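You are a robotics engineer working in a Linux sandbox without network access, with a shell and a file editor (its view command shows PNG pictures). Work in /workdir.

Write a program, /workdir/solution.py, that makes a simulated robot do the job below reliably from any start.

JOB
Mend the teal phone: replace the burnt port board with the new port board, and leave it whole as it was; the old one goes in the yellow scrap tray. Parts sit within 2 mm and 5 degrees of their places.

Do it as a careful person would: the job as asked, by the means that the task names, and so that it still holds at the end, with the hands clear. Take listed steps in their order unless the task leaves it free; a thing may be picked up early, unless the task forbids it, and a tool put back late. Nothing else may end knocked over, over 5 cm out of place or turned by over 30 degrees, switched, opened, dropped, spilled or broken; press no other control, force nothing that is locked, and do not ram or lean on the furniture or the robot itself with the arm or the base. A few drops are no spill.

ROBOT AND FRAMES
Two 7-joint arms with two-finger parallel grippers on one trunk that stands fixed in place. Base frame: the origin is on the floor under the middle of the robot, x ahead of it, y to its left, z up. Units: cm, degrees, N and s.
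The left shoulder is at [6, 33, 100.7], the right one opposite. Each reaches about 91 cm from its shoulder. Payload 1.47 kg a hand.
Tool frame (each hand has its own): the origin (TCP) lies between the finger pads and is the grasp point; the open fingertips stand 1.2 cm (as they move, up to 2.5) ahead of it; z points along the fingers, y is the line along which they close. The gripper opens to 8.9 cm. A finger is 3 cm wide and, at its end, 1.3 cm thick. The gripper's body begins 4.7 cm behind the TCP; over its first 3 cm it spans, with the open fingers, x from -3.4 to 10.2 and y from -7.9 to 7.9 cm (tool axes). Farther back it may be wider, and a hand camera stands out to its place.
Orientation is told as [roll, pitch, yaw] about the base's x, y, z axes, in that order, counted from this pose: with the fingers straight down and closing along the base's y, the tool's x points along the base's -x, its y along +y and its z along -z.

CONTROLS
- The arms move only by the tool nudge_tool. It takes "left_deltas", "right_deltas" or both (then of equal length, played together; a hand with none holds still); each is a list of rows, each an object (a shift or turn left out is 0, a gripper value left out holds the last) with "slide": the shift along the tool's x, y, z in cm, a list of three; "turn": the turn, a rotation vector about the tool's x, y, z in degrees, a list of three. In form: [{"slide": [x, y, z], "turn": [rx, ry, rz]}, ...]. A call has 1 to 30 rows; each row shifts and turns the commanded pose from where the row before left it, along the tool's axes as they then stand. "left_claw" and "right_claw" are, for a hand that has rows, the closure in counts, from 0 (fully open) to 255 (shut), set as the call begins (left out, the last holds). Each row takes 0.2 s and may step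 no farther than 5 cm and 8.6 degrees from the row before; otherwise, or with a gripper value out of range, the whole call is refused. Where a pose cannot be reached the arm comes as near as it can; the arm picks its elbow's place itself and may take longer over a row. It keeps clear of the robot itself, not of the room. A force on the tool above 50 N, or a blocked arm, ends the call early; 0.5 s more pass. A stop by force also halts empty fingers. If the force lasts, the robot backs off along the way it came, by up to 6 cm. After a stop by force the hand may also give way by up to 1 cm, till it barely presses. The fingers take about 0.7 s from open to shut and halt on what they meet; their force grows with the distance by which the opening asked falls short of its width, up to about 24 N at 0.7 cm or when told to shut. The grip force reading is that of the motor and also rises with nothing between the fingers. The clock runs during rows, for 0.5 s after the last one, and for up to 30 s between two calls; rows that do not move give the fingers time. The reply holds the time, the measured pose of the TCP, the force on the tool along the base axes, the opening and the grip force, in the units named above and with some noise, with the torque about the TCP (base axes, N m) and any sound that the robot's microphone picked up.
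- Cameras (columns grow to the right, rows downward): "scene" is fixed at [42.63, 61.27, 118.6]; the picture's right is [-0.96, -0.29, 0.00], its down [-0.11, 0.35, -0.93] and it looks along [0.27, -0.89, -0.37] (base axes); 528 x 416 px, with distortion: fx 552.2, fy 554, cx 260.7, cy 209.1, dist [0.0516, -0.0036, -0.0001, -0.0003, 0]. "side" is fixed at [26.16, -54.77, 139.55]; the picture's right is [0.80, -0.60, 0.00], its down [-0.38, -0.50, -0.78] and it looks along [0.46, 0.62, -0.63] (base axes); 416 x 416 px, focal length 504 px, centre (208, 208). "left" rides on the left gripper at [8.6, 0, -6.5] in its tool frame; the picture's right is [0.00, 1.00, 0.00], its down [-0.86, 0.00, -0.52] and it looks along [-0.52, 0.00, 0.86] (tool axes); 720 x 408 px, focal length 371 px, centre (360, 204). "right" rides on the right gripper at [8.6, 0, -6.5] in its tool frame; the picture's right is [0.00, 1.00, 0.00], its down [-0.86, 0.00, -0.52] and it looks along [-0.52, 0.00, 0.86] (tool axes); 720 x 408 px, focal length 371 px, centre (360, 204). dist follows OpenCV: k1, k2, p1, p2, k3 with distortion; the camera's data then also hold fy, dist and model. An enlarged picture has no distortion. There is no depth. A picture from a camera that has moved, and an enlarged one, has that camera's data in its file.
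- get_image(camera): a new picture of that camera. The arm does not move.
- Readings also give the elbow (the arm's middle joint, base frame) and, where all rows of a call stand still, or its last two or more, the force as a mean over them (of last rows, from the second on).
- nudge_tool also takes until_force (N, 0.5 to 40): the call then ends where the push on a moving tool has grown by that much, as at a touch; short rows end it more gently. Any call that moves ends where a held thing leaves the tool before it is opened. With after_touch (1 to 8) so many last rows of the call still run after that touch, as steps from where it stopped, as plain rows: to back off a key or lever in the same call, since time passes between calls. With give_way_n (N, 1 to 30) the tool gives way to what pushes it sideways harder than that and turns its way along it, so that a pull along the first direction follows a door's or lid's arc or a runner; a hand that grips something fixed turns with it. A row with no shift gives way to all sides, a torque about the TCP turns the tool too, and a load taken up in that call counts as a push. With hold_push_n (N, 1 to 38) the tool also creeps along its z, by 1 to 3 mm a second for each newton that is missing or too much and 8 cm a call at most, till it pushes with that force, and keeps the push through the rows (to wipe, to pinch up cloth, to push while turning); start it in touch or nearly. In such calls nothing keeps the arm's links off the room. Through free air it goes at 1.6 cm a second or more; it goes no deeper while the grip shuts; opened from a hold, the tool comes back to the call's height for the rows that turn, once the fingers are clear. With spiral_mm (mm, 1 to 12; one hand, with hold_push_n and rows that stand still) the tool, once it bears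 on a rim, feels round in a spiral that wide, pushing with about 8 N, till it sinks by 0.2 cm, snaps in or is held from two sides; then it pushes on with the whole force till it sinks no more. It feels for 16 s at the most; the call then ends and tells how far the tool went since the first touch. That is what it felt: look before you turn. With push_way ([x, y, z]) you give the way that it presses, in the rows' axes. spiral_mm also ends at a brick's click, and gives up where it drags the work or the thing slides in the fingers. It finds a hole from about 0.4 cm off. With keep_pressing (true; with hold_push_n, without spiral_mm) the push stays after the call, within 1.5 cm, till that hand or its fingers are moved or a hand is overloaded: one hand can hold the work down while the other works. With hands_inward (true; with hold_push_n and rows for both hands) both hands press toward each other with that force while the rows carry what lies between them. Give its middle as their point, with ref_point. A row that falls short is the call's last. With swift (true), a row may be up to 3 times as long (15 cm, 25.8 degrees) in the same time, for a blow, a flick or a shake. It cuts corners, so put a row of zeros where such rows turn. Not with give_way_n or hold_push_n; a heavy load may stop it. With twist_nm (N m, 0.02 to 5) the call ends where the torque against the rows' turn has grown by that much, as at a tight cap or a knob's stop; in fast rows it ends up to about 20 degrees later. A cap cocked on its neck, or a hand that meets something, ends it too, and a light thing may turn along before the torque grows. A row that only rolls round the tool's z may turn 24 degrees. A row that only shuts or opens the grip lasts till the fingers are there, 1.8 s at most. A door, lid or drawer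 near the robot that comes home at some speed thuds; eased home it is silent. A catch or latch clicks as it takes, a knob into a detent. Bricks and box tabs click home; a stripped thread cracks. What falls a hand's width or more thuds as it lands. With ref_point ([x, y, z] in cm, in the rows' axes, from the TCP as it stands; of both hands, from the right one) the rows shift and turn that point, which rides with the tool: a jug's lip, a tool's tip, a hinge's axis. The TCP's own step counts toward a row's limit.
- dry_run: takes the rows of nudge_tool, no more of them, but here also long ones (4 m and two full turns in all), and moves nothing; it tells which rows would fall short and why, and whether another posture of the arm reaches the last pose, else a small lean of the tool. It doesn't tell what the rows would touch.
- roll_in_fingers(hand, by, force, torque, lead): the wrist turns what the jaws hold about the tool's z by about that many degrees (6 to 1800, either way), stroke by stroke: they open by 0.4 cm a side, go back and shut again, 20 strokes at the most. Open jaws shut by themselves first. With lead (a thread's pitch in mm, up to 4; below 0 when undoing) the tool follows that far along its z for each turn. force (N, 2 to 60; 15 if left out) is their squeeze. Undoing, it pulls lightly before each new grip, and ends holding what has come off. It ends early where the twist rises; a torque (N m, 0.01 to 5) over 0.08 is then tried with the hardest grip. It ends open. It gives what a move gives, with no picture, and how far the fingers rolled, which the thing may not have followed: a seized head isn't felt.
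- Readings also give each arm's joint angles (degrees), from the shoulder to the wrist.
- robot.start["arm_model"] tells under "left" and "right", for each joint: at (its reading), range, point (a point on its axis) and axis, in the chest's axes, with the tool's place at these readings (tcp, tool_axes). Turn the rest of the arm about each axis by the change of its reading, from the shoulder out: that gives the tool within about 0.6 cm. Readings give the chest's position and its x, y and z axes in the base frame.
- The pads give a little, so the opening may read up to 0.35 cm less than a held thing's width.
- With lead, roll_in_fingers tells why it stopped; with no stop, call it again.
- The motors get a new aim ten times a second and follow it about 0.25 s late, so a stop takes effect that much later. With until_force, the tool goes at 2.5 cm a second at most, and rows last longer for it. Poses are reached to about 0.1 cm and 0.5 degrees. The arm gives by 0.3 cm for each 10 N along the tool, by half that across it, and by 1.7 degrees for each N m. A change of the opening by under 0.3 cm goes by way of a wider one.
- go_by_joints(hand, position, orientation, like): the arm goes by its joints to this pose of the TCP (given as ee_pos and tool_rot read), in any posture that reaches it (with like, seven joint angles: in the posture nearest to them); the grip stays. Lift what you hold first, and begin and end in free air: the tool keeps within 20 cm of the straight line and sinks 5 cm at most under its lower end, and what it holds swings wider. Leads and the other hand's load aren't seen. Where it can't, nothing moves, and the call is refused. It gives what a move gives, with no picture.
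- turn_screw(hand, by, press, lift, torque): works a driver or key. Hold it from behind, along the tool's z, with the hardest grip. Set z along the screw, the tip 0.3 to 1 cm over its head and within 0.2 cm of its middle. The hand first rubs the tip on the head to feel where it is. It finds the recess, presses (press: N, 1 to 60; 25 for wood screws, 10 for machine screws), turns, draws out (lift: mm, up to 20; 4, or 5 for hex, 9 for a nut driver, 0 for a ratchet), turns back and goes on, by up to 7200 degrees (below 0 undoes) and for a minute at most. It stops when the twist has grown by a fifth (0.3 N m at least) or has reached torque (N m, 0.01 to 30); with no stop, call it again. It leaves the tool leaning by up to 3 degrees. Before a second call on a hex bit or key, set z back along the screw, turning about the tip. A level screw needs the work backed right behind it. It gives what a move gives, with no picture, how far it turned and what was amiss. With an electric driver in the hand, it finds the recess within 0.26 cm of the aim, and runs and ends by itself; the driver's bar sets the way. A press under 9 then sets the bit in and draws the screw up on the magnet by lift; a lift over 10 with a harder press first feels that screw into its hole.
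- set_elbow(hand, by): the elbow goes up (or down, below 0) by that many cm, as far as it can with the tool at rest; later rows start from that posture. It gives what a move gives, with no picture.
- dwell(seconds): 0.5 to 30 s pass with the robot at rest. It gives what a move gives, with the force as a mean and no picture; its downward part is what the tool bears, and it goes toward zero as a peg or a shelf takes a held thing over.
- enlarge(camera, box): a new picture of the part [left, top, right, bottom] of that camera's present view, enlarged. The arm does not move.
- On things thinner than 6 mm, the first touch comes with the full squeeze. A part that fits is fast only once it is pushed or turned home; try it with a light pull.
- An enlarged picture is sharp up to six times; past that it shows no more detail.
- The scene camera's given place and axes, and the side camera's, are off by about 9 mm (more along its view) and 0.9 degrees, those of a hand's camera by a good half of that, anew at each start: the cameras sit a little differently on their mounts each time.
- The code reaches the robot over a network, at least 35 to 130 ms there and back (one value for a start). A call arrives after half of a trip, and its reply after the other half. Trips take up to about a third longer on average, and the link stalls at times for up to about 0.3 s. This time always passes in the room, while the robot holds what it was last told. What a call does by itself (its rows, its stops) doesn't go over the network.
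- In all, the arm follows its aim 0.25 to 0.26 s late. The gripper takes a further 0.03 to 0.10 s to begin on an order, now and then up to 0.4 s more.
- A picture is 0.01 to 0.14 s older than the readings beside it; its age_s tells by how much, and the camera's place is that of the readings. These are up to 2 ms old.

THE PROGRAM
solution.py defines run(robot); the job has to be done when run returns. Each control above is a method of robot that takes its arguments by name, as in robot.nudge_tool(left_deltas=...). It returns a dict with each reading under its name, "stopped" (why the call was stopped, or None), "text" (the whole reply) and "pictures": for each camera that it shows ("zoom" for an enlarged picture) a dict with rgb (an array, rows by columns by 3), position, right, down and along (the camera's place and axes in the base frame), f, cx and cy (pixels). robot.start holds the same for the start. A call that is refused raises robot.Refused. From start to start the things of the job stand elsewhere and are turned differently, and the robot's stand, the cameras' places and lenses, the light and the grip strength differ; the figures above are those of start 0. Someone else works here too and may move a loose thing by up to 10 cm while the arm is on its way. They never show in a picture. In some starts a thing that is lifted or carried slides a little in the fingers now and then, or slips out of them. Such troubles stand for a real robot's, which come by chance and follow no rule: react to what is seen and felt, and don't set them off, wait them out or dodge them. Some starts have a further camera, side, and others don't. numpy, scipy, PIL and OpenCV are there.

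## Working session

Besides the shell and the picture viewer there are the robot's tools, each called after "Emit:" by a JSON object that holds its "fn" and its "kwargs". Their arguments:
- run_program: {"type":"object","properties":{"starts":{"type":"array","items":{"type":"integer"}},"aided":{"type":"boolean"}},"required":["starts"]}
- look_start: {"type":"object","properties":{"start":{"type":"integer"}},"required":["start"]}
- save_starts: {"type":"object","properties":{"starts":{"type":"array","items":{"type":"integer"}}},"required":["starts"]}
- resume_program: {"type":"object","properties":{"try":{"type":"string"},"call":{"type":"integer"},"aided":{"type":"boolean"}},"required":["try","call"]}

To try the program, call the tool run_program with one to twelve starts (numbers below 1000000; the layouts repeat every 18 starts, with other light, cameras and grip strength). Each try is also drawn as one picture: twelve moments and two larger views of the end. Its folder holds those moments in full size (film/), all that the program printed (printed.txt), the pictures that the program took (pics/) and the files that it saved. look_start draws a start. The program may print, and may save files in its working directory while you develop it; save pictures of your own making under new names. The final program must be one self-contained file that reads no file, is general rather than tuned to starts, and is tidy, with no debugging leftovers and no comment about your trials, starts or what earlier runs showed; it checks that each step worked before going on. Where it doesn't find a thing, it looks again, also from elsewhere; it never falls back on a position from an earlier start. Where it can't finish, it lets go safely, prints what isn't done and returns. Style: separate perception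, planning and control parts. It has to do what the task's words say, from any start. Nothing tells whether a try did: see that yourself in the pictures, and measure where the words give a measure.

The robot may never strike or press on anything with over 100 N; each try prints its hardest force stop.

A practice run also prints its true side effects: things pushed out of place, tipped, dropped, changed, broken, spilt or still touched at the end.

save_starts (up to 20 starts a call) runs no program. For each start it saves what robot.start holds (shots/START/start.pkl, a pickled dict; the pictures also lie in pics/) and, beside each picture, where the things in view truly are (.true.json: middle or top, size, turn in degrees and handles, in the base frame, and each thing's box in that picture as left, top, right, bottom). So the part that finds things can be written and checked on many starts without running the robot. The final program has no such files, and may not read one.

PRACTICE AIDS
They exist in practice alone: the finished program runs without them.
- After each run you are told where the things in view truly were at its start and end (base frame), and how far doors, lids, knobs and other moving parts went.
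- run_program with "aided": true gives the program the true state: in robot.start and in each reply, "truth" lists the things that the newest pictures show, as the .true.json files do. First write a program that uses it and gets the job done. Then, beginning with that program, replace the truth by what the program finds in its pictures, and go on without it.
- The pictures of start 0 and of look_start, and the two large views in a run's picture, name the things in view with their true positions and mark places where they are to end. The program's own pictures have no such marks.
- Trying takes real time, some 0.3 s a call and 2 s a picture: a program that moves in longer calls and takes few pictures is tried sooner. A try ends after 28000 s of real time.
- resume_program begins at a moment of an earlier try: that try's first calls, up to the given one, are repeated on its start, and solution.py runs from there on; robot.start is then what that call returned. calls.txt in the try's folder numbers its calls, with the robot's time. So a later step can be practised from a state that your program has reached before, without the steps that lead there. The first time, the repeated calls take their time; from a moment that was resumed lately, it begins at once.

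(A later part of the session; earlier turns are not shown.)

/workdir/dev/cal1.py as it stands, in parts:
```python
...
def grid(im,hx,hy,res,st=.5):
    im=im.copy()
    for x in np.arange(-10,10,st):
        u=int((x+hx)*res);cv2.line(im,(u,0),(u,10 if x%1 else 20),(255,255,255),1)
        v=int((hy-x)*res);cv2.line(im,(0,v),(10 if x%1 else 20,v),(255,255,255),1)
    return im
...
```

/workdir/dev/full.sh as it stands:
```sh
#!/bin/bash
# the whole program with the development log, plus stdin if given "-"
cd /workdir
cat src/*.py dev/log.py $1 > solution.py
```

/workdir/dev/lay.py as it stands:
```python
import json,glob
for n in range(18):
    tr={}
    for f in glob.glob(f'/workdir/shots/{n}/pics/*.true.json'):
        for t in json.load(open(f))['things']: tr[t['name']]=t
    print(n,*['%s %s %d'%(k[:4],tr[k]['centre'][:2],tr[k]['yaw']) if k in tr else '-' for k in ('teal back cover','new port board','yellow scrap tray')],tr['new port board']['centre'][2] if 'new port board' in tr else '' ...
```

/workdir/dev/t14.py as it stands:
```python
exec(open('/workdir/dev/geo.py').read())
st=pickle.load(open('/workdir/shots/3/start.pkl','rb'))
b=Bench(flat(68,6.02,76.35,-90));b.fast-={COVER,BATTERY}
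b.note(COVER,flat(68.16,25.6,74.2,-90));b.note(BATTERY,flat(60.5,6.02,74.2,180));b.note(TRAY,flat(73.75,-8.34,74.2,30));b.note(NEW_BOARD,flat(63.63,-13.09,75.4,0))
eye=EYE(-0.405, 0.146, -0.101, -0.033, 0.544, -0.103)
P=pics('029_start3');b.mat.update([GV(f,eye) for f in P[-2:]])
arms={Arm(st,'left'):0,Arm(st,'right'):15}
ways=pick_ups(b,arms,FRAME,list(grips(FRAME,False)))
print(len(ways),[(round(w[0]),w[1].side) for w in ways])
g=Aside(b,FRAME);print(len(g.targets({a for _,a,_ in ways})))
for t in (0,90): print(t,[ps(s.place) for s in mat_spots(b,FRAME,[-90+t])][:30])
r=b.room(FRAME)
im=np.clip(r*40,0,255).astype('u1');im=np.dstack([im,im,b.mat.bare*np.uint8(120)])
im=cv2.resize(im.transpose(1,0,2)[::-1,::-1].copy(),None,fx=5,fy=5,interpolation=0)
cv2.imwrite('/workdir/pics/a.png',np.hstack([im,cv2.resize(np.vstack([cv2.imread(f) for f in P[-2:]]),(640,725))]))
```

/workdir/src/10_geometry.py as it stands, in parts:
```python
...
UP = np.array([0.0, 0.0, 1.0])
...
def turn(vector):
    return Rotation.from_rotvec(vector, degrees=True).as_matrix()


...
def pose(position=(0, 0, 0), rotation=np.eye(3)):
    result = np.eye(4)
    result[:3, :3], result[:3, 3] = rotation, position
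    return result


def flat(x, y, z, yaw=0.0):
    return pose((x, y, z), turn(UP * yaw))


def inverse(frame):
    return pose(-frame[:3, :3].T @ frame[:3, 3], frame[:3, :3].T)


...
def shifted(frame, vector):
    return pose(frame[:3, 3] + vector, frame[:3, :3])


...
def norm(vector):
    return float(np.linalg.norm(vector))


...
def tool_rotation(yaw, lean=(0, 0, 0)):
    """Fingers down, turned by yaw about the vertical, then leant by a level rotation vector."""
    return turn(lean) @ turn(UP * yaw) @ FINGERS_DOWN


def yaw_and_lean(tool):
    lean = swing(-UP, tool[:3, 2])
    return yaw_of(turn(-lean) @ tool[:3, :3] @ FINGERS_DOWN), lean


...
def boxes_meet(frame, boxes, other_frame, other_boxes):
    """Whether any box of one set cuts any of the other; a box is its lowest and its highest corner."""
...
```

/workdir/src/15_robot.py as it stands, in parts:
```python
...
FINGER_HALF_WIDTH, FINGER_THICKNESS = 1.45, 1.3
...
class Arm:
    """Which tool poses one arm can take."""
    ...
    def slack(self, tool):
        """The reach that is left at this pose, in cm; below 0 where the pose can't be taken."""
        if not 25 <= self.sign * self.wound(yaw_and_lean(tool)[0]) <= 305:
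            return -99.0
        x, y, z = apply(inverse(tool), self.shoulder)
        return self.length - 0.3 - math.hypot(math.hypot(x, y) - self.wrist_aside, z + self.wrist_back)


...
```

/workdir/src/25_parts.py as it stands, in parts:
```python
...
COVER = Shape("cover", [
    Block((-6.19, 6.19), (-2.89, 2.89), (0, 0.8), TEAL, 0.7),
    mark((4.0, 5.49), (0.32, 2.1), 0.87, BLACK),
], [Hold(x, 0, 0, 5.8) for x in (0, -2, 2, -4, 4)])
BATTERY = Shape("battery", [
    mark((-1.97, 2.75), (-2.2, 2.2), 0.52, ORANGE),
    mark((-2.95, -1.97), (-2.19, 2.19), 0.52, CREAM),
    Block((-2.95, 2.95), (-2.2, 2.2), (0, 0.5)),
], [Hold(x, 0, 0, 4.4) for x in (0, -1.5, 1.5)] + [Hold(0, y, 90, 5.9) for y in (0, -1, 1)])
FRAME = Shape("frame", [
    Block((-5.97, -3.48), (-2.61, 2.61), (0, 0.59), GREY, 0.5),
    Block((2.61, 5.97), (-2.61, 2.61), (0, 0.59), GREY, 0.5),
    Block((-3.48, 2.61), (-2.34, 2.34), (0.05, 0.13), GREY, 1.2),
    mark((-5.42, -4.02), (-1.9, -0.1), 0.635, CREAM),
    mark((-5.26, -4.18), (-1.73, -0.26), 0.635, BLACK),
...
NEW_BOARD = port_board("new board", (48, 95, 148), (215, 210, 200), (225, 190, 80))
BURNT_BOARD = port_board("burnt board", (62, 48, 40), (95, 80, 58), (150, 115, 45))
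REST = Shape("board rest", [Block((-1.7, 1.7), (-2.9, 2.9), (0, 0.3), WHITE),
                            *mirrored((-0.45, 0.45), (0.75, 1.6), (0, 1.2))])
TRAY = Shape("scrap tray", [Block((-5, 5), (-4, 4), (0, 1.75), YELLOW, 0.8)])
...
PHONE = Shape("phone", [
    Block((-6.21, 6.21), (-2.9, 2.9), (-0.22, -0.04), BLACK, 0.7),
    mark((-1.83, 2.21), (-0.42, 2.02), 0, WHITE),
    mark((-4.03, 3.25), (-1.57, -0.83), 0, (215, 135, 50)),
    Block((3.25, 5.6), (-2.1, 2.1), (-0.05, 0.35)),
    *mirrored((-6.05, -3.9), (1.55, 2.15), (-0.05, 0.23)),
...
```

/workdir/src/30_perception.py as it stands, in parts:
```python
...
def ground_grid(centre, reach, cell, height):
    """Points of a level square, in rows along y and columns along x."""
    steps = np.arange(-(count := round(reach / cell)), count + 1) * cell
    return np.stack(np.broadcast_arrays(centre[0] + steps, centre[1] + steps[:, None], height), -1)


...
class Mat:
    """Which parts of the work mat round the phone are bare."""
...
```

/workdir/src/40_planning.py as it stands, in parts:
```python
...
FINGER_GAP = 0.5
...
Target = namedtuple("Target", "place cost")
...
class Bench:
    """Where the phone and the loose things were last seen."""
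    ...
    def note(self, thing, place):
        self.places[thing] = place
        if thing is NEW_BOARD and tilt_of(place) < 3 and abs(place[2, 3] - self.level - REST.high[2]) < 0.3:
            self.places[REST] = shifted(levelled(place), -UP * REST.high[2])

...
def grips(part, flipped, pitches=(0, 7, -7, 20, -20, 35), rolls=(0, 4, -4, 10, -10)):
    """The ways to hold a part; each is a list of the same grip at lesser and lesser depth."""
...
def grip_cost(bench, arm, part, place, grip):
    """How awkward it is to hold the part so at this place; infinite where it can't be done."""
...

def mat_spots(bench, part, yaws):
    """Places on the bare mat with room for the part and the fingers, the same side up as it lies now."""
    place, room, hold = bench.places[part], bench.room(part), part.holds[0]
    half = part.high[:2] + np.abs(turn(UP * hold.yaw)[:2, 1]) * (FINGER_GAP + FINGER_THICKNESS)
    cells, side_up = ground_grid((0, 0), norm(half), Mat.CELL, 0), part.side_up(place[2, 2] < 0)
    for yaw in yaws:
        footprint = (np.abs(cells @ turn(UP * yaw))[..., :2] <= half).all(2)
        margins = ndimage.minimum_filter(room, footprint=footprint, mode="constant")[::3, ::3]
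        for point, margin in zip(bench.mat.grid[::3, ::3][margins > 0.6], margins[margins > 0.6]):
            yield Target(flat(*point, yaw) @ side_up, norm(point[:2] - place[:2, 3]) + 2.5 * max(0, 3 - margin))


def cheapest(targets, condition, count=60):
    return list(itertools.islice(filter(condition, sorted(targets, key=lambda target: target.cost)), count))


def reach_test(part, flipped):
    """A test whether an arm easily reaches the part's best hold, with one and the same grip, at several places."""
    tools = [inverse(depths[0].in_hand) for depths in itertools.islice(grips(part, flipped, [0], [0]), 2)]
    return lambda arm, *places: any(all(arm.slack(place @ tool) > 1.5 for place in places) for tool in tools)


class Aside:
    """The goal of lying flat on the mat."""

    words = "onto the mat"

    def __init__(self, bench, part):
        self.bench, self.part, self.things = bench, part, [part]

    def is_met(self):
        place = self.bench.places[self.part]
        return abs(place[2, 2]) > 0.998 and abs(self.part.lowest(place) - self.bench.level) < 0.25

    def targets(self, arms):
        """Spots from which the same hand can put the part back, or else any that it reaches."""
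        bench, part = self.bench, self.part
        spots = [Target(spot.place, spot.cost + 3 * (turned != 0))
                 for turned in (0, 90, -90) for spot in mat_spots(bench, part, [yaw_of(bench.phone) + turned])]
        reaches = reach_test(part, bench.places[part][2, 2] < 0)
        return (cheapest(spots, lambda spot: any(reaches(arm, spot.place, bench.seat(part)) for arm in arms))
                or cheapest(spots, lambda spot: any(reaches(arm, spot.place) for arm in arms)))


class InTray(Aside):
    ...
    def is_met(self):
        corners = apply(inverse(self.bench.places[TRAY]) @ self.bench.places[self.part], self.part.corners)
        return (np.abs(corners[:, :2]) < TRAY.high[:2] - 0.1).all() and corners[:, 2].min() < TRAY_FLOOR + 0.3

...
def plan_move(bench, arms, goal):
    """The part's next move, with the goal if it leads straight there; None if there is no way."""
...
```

View /workdir/pics/a.png

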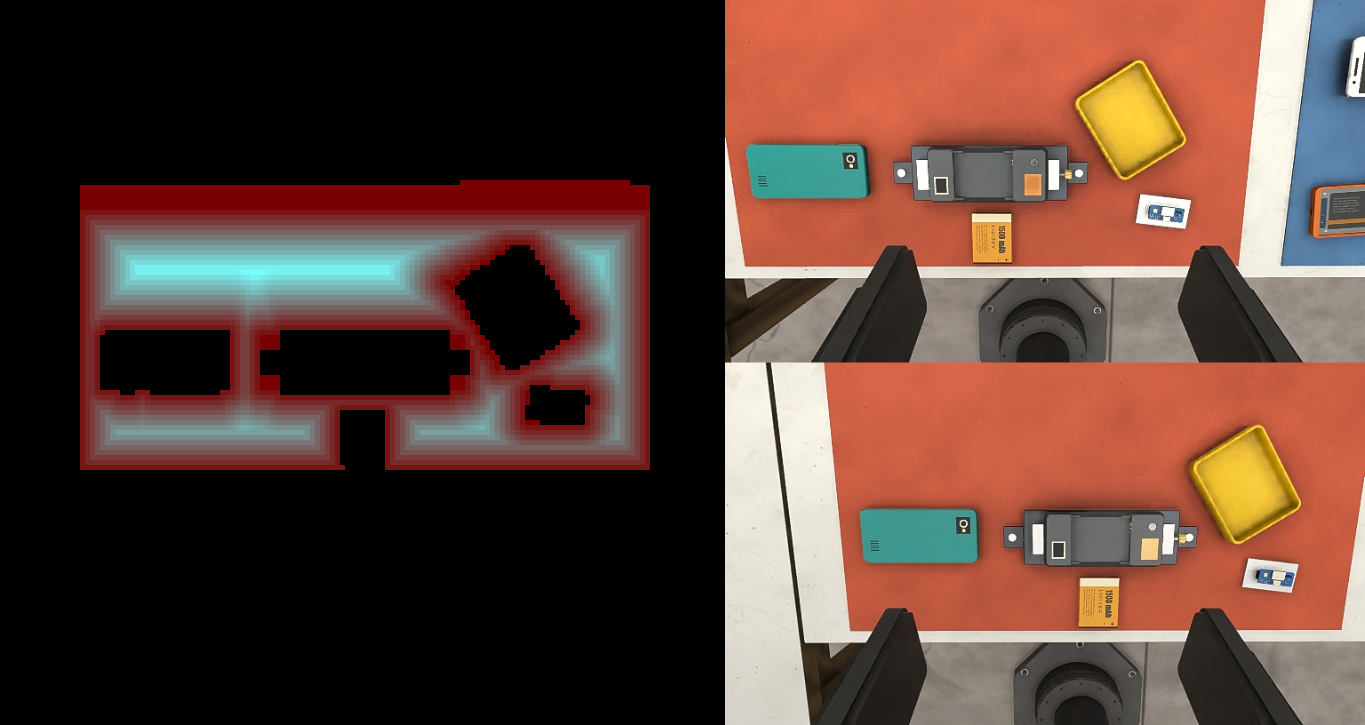

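```bash
cd /workdir && head -c 1500 dev/t13.py; echo; grep -l plan_move dev/*.py; python3 - <<'E'
import json,glob
for n in (0,3,7,11):
    tr={}
    for f in glob.glob(f'/workdir/shots/{n}/pics/*.true.json'):
        for t in json.load(open(f))['things']: tr[t['name']]=t
    print(n,[(k,t.get('centre',t.get('top')),t.get('size'),t.get('yaw')) for k,t in tr.items()])
E
```

```text
from geo import *
ims=[]
for n in (12,5):
    vs=[GV(f'/workdir/shots/{n}/pics/000_{s}.png',Eye()) for s in ('left','right')]
    c=scan(COVER,vs,(62,0),33,np.arange(64,88,4))
    for v in vs:
        im=np.ascontiguousarray(v.rgb.astype('u1'))
        for i,k in enumerate(c[:8]):
            if k.view is v:
                p=v.project(k.place,COVER.corners[[1,3,7,5]])[0].astype(np.int32);cv2.polylines(im,[p],True,(255,255,0),1);cv2.putText(im,'%d z%.0f %.2f'%(i,k.place[2,3],k.score),tuple(p[0]),0,.45,(255,0,255))
        ims.append(im)
save(ims,2)

dev/log.py
0 [('new port board', [69.6, -25.6, 75.6], [1.6, 3.8, 0.4], 27.0), ('teal back cover', [63.0, -4.0, 76.8], [12.4, 5.8, 0.8], -90.0), ('scrap', [72.3, 1.7, 74.6], [9.4, 7.4], -1.0), ('yellow scrap tray', [72.3, 1.7, 75.1], [10.0, 8.0, 1.8], -1.0), ('board rest', [69.6, -25.6, 74.8], [5.8, 3.4, 1.2], -63.0)]
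3 [('new port board', [63.6, -13.1, 75.6], [1.6, 3.8, 0.4], -7.0), ('teal back cover', [68.0, 6.0, 76.8], [12.4, 5.8, 0.8], -90.0), ('scrap', [73.5, -8.8, 74.6], [9.4, 7.4], -148.0), ('board rest', [63.6, -13.1, 74.8], [5.8, 3.4, 1.2], -97.0), ('orange phone', [64.0, -36.0, 74.6], [12.4, 5.8, 0.8], -86.0), ('yellow scrap tray', [73.5, -8.8, 75.1], [10.0, 8.0, 1.8], -148.0)]
7 [('new port board', [65.5, -31.4, 75.6], [1.6, 3.8, 0.4], -12.0), ('teal back cover', [58.0, -4.0, 76.8], [12.4, 5.8, 0.8], -90.0), ('scrap', [65.2, -18.1, 74.6], [9.4, 7.4], 34.0), ('orange phone', [54.0, -46.0, 74.6], [12.4, 5.8, 0.8], -86.0), ('board rest', [65.5, -31.4, 74.8], [5.8, 3.4, 1.2], -102.0), ('yellow scrap tray', [65.2, -18.1, 75.1], [10.0, 8.0, 1.8], 34.0), ('new phone screen', [69.0, -47.0, 75.6], [12.4, 5.8, 0.5], 90.0), ('screen rest', [69.0, -47.0, 74.8], [10.0, 5.6, 1.2], -90.0)]
11 [('new port board', [64.6, -17.3, 75.6], [1.6, 3.8, 0.4], -9.0), ('teal back cover', [58.0, 11.0, 76.8], [12.4, 5.8, 0.8], -90.0), ('burnt port board', [58.0, 16.0, 76.6], [1.6, 3.8, 0.4], -90.0), ('scrap', [66.6, 11.5, 74.6], [9.4, 7.4], 10.0), ('orange phone', [54.0, -31.0, 74.6], [12.4, 5.8, 0.8], -86.0), ('board rest', [64.6, -17.3, 74.8], [5.8, 3.4, 1.2], -99.0), ('new phone screen', [69.0, -32.0, 75.6], [12.4, 5.8, 0.5], 90.0), ('screen rest', [69.0, -32.0, 74.8], [10.0, 5.6, 1.2], -90.0)]
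```

```bash
cd /workdir && python3 dev/lay.py; python3 - <<'E'
import cv2,numpy as np
ims=[cv2.resize(cv2.imread(f'/workdir/shots/{n}/pics/000_scene.png'),(330,260)) for n in range(18)]
for n,i in enumerate(ims): cv2.putText(i,str(n),(5,25),0,.9,(0,0,255),2)
cv2.imwrite('/workdir/pics/a.png',np.vstack([np.hstack(ims[i:i+6]) for i in (0,6,12)]))
E
```

```text
0 teal [63.0, -4.0] -90 new  [69.6, -25.6] 27 yell [72.3, 1.7] -1 75.6
1 teal [58.0, 6.0] -90 new  [53.3, -13.3] -11 yell [63.7, -7.1] 43 75.6
2 teal [53.0, 6.0] -90 new  [52.7, -10.6] 7 yell [65.5, -13.0] -90 75.6
3 teal [68.0, 6.0] -90 new  [63.6, -13.1] -7 yell [73.5, -8.8] -148 75.6
4 teal [68.0, 16.0] -90 new  [66.8, 0.6] -7 - 75.6
5 teal [68.0, 6.0] -90 new  [62.2, -13.7] 25 yell [72.7, -10.1] 97 75.6
6 teal [68.0, 1.0] -90 new  [61.0, -20.5] 23 yell [74.6, -12.2] -158 75.6
7 teal [58.0, -4.0] -90 new  [65.5, -31.4] -12 yell [65.2, -18.1] 34 75.6
8 teal [58.0, 1.0] -90 new  [52.8, -11.1] 21 yell [70.5, -18.0] -90 75.6
9 teal [63.0, 1.0] -90 new  [70.3, -5.2] 23 yell [75.5, -18.0] -90 75.6
10 teal [68.0, 6.0] -90 new  [77.1, -13.0] -21 yell [74.4, 18.3] -52 75.6
11 teal [58.0, 11.0] -90 new  [64.6, -17.3] -9 - 75.6
12 teal [58.0, 1.0] -90 new  [50.4, -12.7] -1 yell [64.1, -18.0] -8 75.6
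13 teal [68.0, 11.0] -90 new  [70.3, -13.1] -39 - 75.6
14 teal [58.0, -4.0] -90 new  [59.0, -26.9] -17 yell [67.8, -3.8] 142 75.6
15 teal [58.0, 11.0] -90 new  [55.6, -3.9] -27 yell [70.5, -8.0] -90 75.6
16 teal [63.0, 1.0] -90 new  [60.9, -20.8] 12 yell [75.5, -18.0] -90 75.6
17 teal [63.0, 11.0] -90 new  [60.8, -6.7] -32 - 75.6
```

View /workdir/pics/a.png

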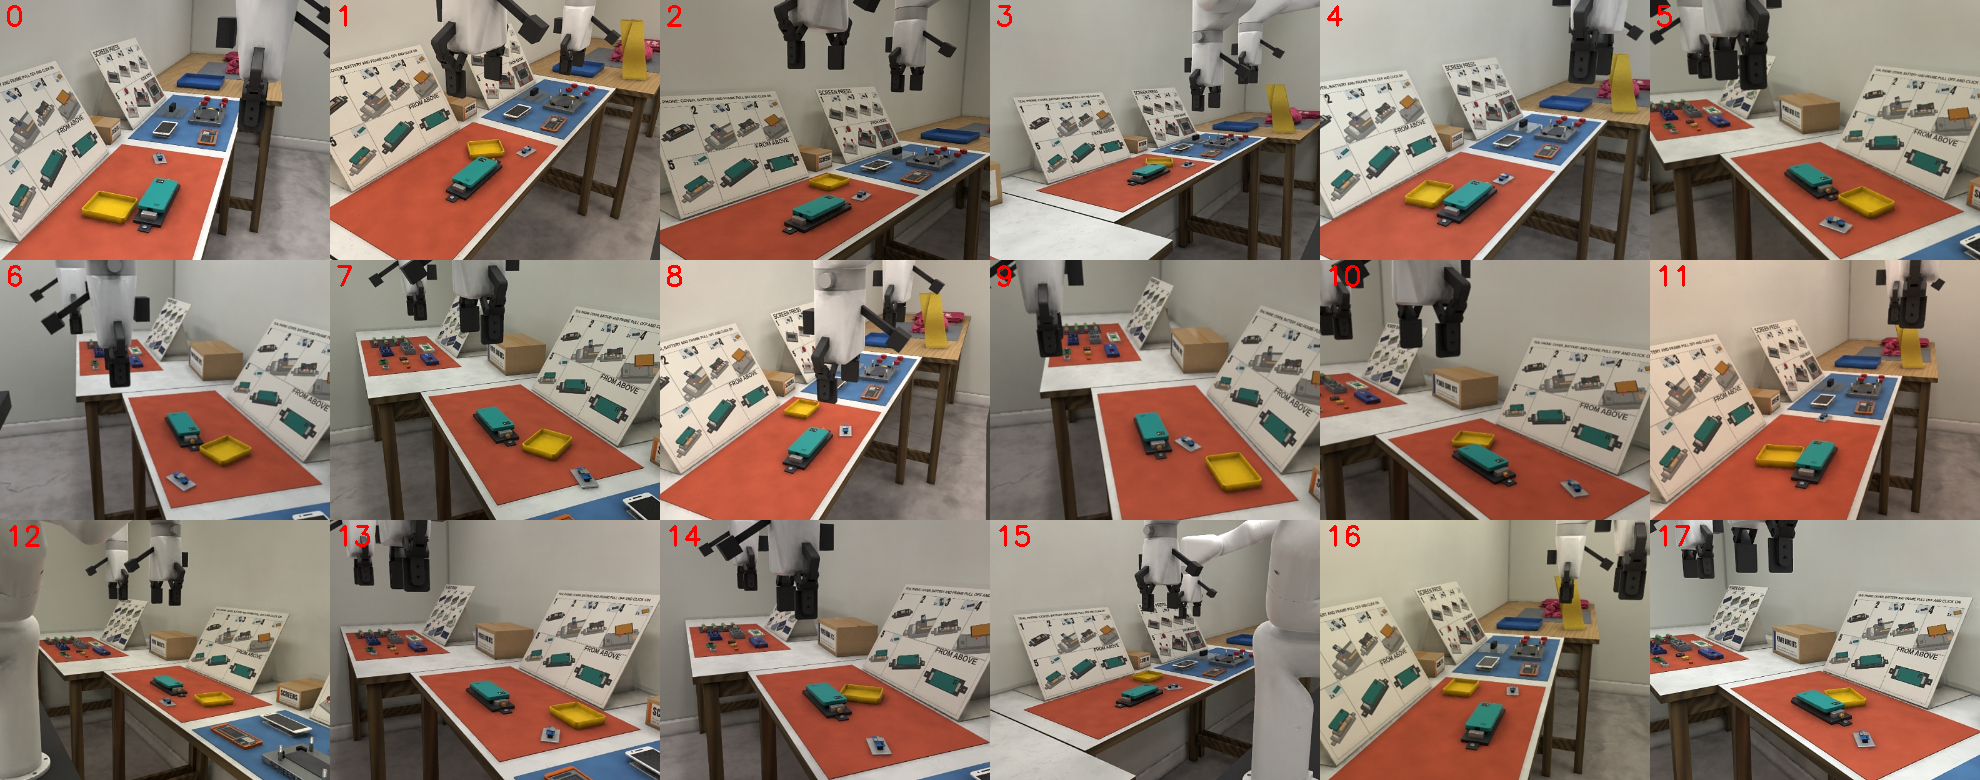

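```bash
cd /workdir && cat > dev/plan.py <<'E'
exec(open('/workdir/dev/geo.py').read())
def layout(n):
    tr={}
    for f in glob.glob(f'/workdir/shots/{n}/pics/*.true.json'):
        for t in json.load(open(f))['things']: tr[t['name']]=t
    c,nb,ty=tr['teal back cover'],tr['new port board'],tr.get('yellow scrap tray')
    if ty is None: ty={'centre':{4:(77.3,15),11:(66.6,11.5),13:(76,-3),17:(72,9)}[n],'yaw':0}
    return flat(*c['centre'][:2],76.35,-90),flat(*nb['centre'][:2],75.4,nb['yaw']),flat(*ty['centre'][:2],74.2,ty['yaw'])
st=pickle.load(open('/workdir/shots/3/start.pkl','rb'));A=[Arm(st,'left'),Arm(st,'right')]
def bench_for(phone,board,tray):
    b=Bench(phone);b.note(TRAY,tray);b.note(NEW_BOARD,board);g=b.mat.grid-phone[:3,3]
    b.mat.bare=(g[...,0]>-10.4)&(g[...,0]<17.9)&(g[...,1]>-28.8)&(g[...,1]<27.8);return b
def play(b,verbose=False):
    out=[];w=max(A,key=lambda a:a.slack(pose(b.phone[:3,3],tool_rotation(180))));sw=0
    for G,p in ((Aside,COVER),(Aside,BATTERY),(Aside,FRAME),(InTray,BURNT_BOARD),(InSeat,NEW_BOARD),(InSeat,FRAME),(InSeat,BATTERY),(InSeat,COVER)):
        g=G(b,p)
        for k in range(5):
            if g.is_met(): break
            m=plan_move(b,{a:15*(a is not w) for a in A},g)
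            if m is None or k==4: return out+['FAIL '+p.name]
            t=[pl@inverse(m.grip.in_hand) for pl in (b.places[p],m.target)]
            w=m.arm;b.places[p]=m.target;b.fast.discard(p)
            lean=max(norm(yaw_and_lean(x)[1]) for x in t)
            out.append('%s%s%s'%(p.name[:2],w.side[0].upper(),'(%.0f,%.0f)'%tuple(m.target[:2,3]) if G is Aside or not m.goal else '')+('' if m.goal else '*')+('/%.0f'%lean if lean>1 else '')+('~%.1f'%s if (s:=min(w.slack(x) for x in t))<1.5 else '')+('!' if p in(NEW_BOARD,BURNT_BOARD) and m.grip.width>2 else '')+('D' if not m.grip.width else ''))
            if m.goal and G is InSeat and p is not NEW_BOARD: b.fast.add(p)
    return out
if __name__=='__main__':
  for n in map(int,sys.argv[1:]) if sys.argv[1:] else range(18):
    t=time.time();print(n,*play(bench_for(*layout(n))),'%.0fs'%(time.time()-t),flush=True)
E
python3 dev/plan.py
```

```text
0 coR(72,-14) baR(60,11) frR(60,-22) buR/7~1.2 neR frR baR coR 3s
1 coL(67,8) baL(58,21) frL(67,21) buL neL frL baL coL 2s
2 coL(62,6) baL(53,21) frL(62,20) buL/7~0.8 neL frL baL coL 2s
3 coL(68,24) baL(62,6) frL(77,12) buL/20~1.0 neL/8~1.5 frL baL coL 2s
4 coL(68,34) baL(62,16) frL(76,30) buL/7~1.5 neL frL baL coL 2s
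5 coL(68,24) baL(62,6) frL(77,12) buL/20~0.6 neL/7 frL baL coL 2s
6 coL(68,19) baL(62,1) frR(71,-23) buR/7~1.4 neR/7~1.4 frR baR~1.2 coL 2s
7 coR(67,-4) baR(58,11) frR(54,-20) buR neR frR baR coR 2s
8 coL(67,1) baL(58,16) frL(67,14) buR neR frL baL coL 2s
9 coL(72,12) baL(63,16) frL(60,-16) buR/7 neR frR baL coL 2s
10 coL(64,27) baL(62,6) frL(65,-10) buL neR(62,-2)*/7~0.6 neL frL baL coL 3s
11 coL(67,-1) baL(67,22) frL(58,-7) buL neR/7 frR baL coL 2s
12 coL(67,1) baL(58,16) frL(67,14) buR neR frL baL coL 2s
13 coL(68,29) baL(62,11) frL(77,12) buL/20~0.4 neR(65,-6)* neL frL baL coL 3s
14 coR(67,-18) baR(58,11) frR(58,-19) buR neR frR baR coR 2s
15 coL(67,11) baL(58,26) frL(67,24) buR/7 neR/7 frL baL coL 2s
16 coL(72,12) baL(63,16) frL(72,-0) buR/7 neR frR baL coL 2s
17 coL(72,22) baL(63,26) frL(70,-4) buL neL frL baL coL 2s
```

```bash
cd /workdir && cat >> dev/t14.py <<'E'
for y in (8,12,20,25): print(y,[[round(a.slack(flat(x,y,74.2,-90)@inverse(d[0].in_hand)),1) for d in itertools.islice(grips(FRAME,False,[0],[0]),2)] for a in arms for x in (76.5,77)])
E
python3 dev/t14.py | tail -4; cp dev/t14.py /tmp/x.py
```

```text
8 [[-4.2, -4.2], [-4.6, -4.6], [-7.3, -7.3], [-7.7, -7.7]]
12 [[-2.7, -2.7], [-3.2, -3.2], [-9.2, -9.2], [-9.6, -9.6]]
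20 [[-0.4, -0.4], [-0.9, -0.9], [-13.5, -13.5], [-13.9, -13.9]]
25 [[0.6, 0.6], [0.1, 0.1], [-16.4, -16.4], [-16.8, -16.8]]
```

```bash
cd /workdir && python3 - <<'E'
p='src/40_planning.py';s=open(p).read()
a=s.index('def mat_spots');b=s.index('def cheapest')
s=s[:a]+'''def mat_spots(bench, part, yaws):
    """Places for the part on the bare mat, the same side up as now; they cost more where the fingers are cramped."""
    place, room = bench.places[part], bench.room(part)
    fingers = np.abs(turn(UP * part.holds[0].yaw)[:2, 1]) * (FINGER_GAP + FINGER_THICKNESS)
    cells, side_up = ground_grid((0, 0), part.radius + 2, Mat.CELL, 0), part.side_up(place[2, 2] < 0)
    for yaw in yaws:
        own, wide = (ndimage.minimum_filter(room, footprint=(np.abs(cells @ turn(UP * yaw))[..., :2] <= half).all(2),
                                            mode="constant")[::2, ::2]
                     for half in (part.high[:2], part.high[:2] + fingers))
        for point, margin in zip(bench.mat.grid[::2, ::2][own > 0.9], wide[own > 0.9]):
            cramped = 2.5 * max(0, 3 - margin) + 15 * (margin < 0.9)
            yield Target(flat(*point, yaw) @ side_up, norm(point[:2] - place[:2, 3]) + cramped)


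'''+s[b:]
s=s.replace('def cheapest(targets, condition, count=60)','def cheapest(targets, condition, count=150)')
open(p,'w').write(s)
E
python3 dev/t14.py | head -2 | tail -1; cat > dev/plan2.py <<'E'
__name__='x';exec(open('/workdir/dev/plan.py').read())
rng=np.random.default_rng(int(sys.argv[1]))
for n in list(range(18))*int(sys.argv[2]):
    ph,bo,ty=layout(n);ph=shifted(ph,(*rng.normal(0,.05,2),0))
    b=bench_for(ph,bo,ty)
    if len(sys.argv)>3:
        th=[TRAY,NEW_BOARD][rng.integers(2)]
        for _ in range(100):
            a=rng.uniform(0,6.28);pl=shifted(b.places[th],rng.uniform(4,10)*np.array([math.cos(a),math.sin(a),0]))
            bx=TRAY.boxes if th is TRAY else REST.boxes;fr=shifted(pl,UP*(74.3-pl[2,3]))
            if -6<pl[0,3]-ph[0,3]<13 and not any(boxes_meet(fr,bx,*o) for o in [(b.phone,PHONE.boxes),(b.places[REST],REST.boxes) if th is TRAY else (b.places[TRAY],TRAY.boxes)]): b.note(th,pl);break
    g=b.mat.grid-ph[:3,3];e=rng.uniform(0,.9,4)
    b.mat.bare=(g[...,0]>-10.6+e[0])&(g[...,0]<18-e[1])&(g[...,1]>-29+e[2])&(g[...,1]<28-e[3])
    t=time.time();print(n,*play(b),'%.0fs'%(time.time()-t),*([th.name,b.places[TRAY][:2,3].round(),b.places[REST][:2,3].round()] if len(sys.argv)>3 else []),flush=True)
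E
python3 dev/plan2.py 0 1 > /tmp/p0 & python3 dev/plan2.py 1 3 m > /tmp/p1; wait; cat /tmp/p0; grep -c . /tmp/p1; grep -E 'FAIL|D ' /tmp/p1
```

```text
24
0 coR(72,-14) baR(59,12) frR(60,-23) buR/7~1.2 neR frR baR coR 2s
1 coL(67,7) baL(58,22) frL(66,20) buL neL frL baL coL 3s
2 coL(63,6) baL(62,17) frL(53,25) buL/7~0.8 neL frL baL coL 2s
3 coL(68,25) baL(61,6) frL(77,13) buL/20~1.0 neL/8~1.5 frL baL coL 3s
4 coL(76,26) baL(66,32) frL(75,38) buL/7~1.5 neL frL baL coL 2s
5 coL(68,25) baL(62,6) frL(62,-3) buL/20~0.6 neL/7 frL baL coL 3s
6 coL(68,20) baL(62,1) frL(62,-8)/7 buR/7~1.4 neR/7~1.4 frR baR~1.3 coL 3s
7 coR(67,-4) baR(58,12) frR(53,-21) buR neR frR baR coR 2s
8 coL(68,2) baL(58,17) frL(67,16) buR neR frL baL coL 2s
9 coL(72,11) baL(62,17) frL(60,-15) buR/7 neR frR baL coL 2s
10 coL(63,23) baL(61,6) frL(65,-10) buL neR(61,1)*/7~0.6 neL frL baL coL 5s
11 coL(67,23) baL(67,2) frL(57,30) buL neR/7 frL baL coL 2s
12 coL(68,2) baL(58,17) frL(67,16) buR neR frL baL coL 2s
13 coL(68,30) baL(65,-4) frL(77,13) buL/20~0.4 neR(62,8)* neL frL baL coL 4s
14 coR(67,-17) baR(58,12) frR(66,10)~0.9 buR neR frR~0.9 baR coR 2s
15 coL(67,11) baL(58,27) frL(67,25) buR/7 neR/7 frL baL coL 3s
16 coL(72,11) baL(62,17) frR(71,-4) buR/7 neR frR baL coL 2s
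17 coL(72,21) baL(62,27) frL(56,5) buL neL frL baL coL 3s
54
10 coL(64,27) baL(62,6) frL(65,-10) buL neR(62,-1)*/7! neR(62,-1)*! neR(62,-1)*! neR(62,-1)*! FAIL new board 11s new board [74. 18.] [ 78. -19.]
```

```bash
cd /workdir && python3 - <<'E'
p='src/40_planning.py';s=open(p).read()
a=s.index('def reach_test');b=s.index('class Aside')
s=s[:a]+'''def reach_test(bench, part):
    """A test whether an arm can take the part's best hold at a spot, and easily reach further places with it."""
    best = [depths[0] for depths in itertools.islice(grips(part, bench.places[part][2, 2] < 0, [0], [0]), 2)]

    def reaches(arm, spot, *further):
        return any(all(arm.slack(place @ inverse(grip.in_hand)) > 1.5 for place in (spot, *further))
                   and grip_cost(bench, arm, part, spot, grip) < math.inf for grip in best)

    return reaches


'''+s[b:]
s=s.replace("reach_test(part, bench.places[part][2, 2] < 0)","reach_test(bench, part)")
s=s.replace("count=150","count=60")
open(p,'w').write(s)
E
python3 dev/plan2.py 0 1 > /tmp/p0 & python3 dev/plan2.py 1 3 m > /tmp/p1; wait; cat /tmp/p0; grep -c . /tmp/p1; grep -E 'FAIL|D |!|\*' /tmp/p1
```

```text
0 coR(72,-14) baR(59,12) frR(60,-23) buR/7~1.2 neR frR baR coR 3s
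1 coL(67,7) baL(58,22) frL(66,20) buL neL frL baL coL 3s
2 coL(63,6) baL(62,17) frL(53,25) buL/7~0.8 neL frL baL coL 3s
3 coL(68,25) baL(61,6) frL(77,13) buL/20~1.0 neL/8~1.5 frL baL coL 3s
4 coL(76,26) baL(66,32) frL(75,38) buL/7~1.5 neL frL baL coL 3s
5 coL(68,25) baL(62,6) frL(62,-3) buL/20~0.6 neL/7 frL baL coL 4s
6 coL(68,20) baL(62,1) frL(62,-8)/7 buR/7~1.4 neR/7~1.4 frR baR~1.3 coL 4s
7 coR(67,-4) baR(58,12) frR(53,-21) buR neR frR baR coR 3s
8 coL(68,2) baL(58,17) frL(67,16) buR neR frL baL coL 3s
9 coL(72,11) baL(62,17) frL(60,-15) buR/7 neR frR baL coL 3s
10 coL(63,23) baL(61,6) frL(65,-10) buL neR(61,1)*/7~0.6 neL frL baL coL 10s
11 coL(67,23) baL(67,2) frL(57,30) buL neR/7 frL baL coL 3s
12 coL(68,2) baL(58,17) frL(67,16) buR neR frL baL coL 3s
13 coL(68,30) baL(65,-4) frL(77,13) buL/20~0.4 neR(62,8)* neL frL baL coL 10s
14 coR(67,-17) baR(58,12) frR(66,10)~0.9 buR neR frR~0.9 baR coR 3s
15 coL(67,11) baL(58,27) frL(67,25) buR/7 neR/7 frL baL coL 3s
16 coL(72,11) baL(62,17) frR(71,-4) buR/7 neR frR baL coL 3s
17 coL(72,21) baL(62,27) frL(70,-5)~1.4 buL neL frL~1.4 baL coL 3s
54
3 coL(68,25) baL(62,6) frL(61,-3) buL/20~1.0 neR(61,-11)* neL frL baL coL 10s new board [74. -9.] [ 67. -19.]
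10 coL(64,27) baL(62,6) frL(65,-10) buL neR(62,-1)* neL frL baL coL 9s new board [74. 18.] [ 69. -18.]
13 coL(68,30) baL(65,-4) frL(76,28) buR/35 neR(62,8)* neL frL baL coL 9s scrap tray [81. -5.] [ 70. -13.]
3 coL(68,25) baL(61,6) frL(76,27) buL/20~1.0 neR(62,-8)* neL frL baL coL 9s new board [74. -9.] [ 68. -17.]
10 coL(64,27) baL(62,6) frL(65,-10) buL neR(62,-1)*/7~0.7 neL frL baL coL 7s new board [74. 18.] [ 78. -19.]
5 coL(68,25) baL(62,6) frL(77,12) buL/20~0.6 neR(63,-8)* neL frL baL coL 9s new board [ 73. -10.] [ 63. -18.]
10 coL(63,23) baL(62,6) frL(62,-3) buL neR(61,11)* neL frL baL coL 9s new board [74. 18.] [70. -9.]
13 coL(68,30) baL(62,11) frL(77,13) buR/35 neR(65,-5)* neL frL baL coL 10s scrap tray [80. -9.] [ 70. -13.]
```

```bash
cd /workdir && dev/full.sh && python3 -c "import ast;ast.parse(open('solution.py').read())"
```

```text
(no output)
```

Emit:
{"fn": "run_program", "kwargs": {"starts": [3,10,13], "aided": true}}

```text
start 3: the program ran to its end; ended at 339 s after 213 calls; force stops 0; side effects: none; picture: runs/030_start3/film.png
truly, at the start (base frame, cm): new port board middle [63.6, -13.1, 75.6], turned -7.0 degrees; teal back cover middle [68.0, 6.0, 76.8], turned -90.0 degrees; scrap top [73.5, -8.8, 74.6], turned -148.0 degrees; board rest middle [63.6, -13.1, 74.8], turned -97.0 degrees; orange phone middle [64.0, -36.0, 74.6], turned -86.0 degrees; yellow scrap tray middle [73.5, -8.8, 75.1], turned -148.0 degrees
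truly, at the end (base frame, cm): new port board middle [68.0, 10.9, 76.6], turned -90.0 degrees; teal back cover middle [68.0, 6.0, 76.8], turned -90.0 degrees; burnt port board middle [73.2, -8.2, 74.8], turned -103.0 degrees; scrap top [73.5, -8.8, 74.6], turned -148.0 degrees; orange phone middle [64.0, -36.0, 74.6], turned -86.0 degrees; board rest middle [63.6, -13.1, 74.8], turned -97.0 degrees; yellow scrap tray middle [73.5, -8.8, 75.1], turned -148.0 degrees; screen press middle [67.5, -56.0, 76.5], turned -90.0 degrees
The phone is whole again with its new port board, and the burnt one is in the scrap tray.
339 END real 365 cpu 15

start 10: the program ran to its end; ended at 468 s after 270 calls; force stops 0; side effects: none; picture: runs/030_start10/film.png
truly, at the start (base frame, cm): new port board middle [77.1, -13.0, 75.6], turned -21.0 degrees; teal back cover middle [68.0, 6.0, 76.8], turned -90.0 degrees; scrap top [74.4, 18.3, 74.6], turned -52.0 degrees; orange phone middle [64.0, -36.0, 74.6], turned -86.0 degrees; yellow scrap tray middle [74.4, 18.3, 75.1], turned -52.0 degrees
truly, at the end (base frame, cm): new port board middle [68.0, 11.0, 76.6], turned -90.0 degrees; teal back cover middle [68.0, 6.0, 76.8], turned -90.0 degrees; burnt port board middle [74.5, 18.4, 74.8], turned -97.0 degrees; scrap top [74.4, 18.3, 74.6], turned -52.0 degrees; yellow scrap tray middle [74.4, 18.3, 75.1], turned -52.0 degrees; orange phone middle [64.0, -36.0, 74.6], turned -86.0 degrees; screen press middle [67.5, -56.0, 76.5], turned -90.0 degrees
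The phone is whole again with its new port board, and the burnt one is in the scrap tray.
468 END real 502 cpu 33

start 13: the program ran to its end; ended at 761 s after 562 calls; force stops 0; side effects: none; picture: runs/030_start13/film.png
truly, at the start (base frame, cm): new port board middle [70.3, -13.1, 75.6], turned -39.0 degrees; teal back cover middle [68.0, 11.0, 76.8], turned -90.0 degrees; scrap top [80.5, -8.0, 74.6], turned -90.0 degrees; orange phone middle [64.0, -31.0, 74.6], turned -86.0 degrees; board rest middle [70.3, -13.1, 74.8], turned -129.0 degrees
truly, at the end (base frame, cm): new port board middle [70.3, -13.1, 75.6], turned -39.0 degrees; grey speaker frame middle [76.0, 28.0, 74.5], turned -90.0 degrees; orange phone battery middle [64.0, -5.0, 74.5], turned -90.0 degrees; teal back cover middle [68.1, 30.1, 74.6], turned -90.0 degrees; burnt port board middle [68.0, 16.0, 76.6], turned -90.0 degrees; scrap top [80.5, -8.0, 74.6], turned -90.0 degrees; orange phone middle [64.0, -31.0, 74.6], turned -86.0 degrees; board rest middle [70.3, -13.1, 74.8], turned -129.0 degrees; new phone screen middle [79.0, -32.0, 75.6], turned 90.0 degrees; screen rest middle [79.0, -32.0, 74.8], turned -90.0 degrees; yellow scrap tray middle [80.5, -8.0, 75.1], turned -90.0 degrees; screen press middle [67.5, -51.0, 76.5], turned -90.0 degrees
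220 SETBACK in advance the right hand fell short
Starting over with the burnt board: the right hand fell short.
280 SETBACK in advance the right hand fell short
Starting over with the burnt board: the right hand fell short.
339 SETBACK in advance the right hand fell short
Starting over with the burnt board: the right hand fell short.
398 SETBACK in advance the right hand fell short
Starting over with the burnt board: the right hand fell short.
458 SETBACK in advance the right hand fell short
Starting over with the burnt board: the right hand fell short.
518 SETBACK in advance the right hand fell short
Starting over with the burnt board: the right hand fell short.
578 SETBACK in advance the right hand fell short
Starting over with the burnt board: the right hand fell short.
638 SETBACK in advance the right hand fell short
Starting over with the burnt board: the right hand fell short.
697 SETBACK in advance the right hand fell short
Starting over with the burnt board: the right hand fell short.
757 SETBACK in advance the right hand fell short
Starting over with the burnt board: the right hand fell short.
The repair is not finished: the burnt board could not be brought into the scrap tray.
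761 END real 821 cpu 32
```

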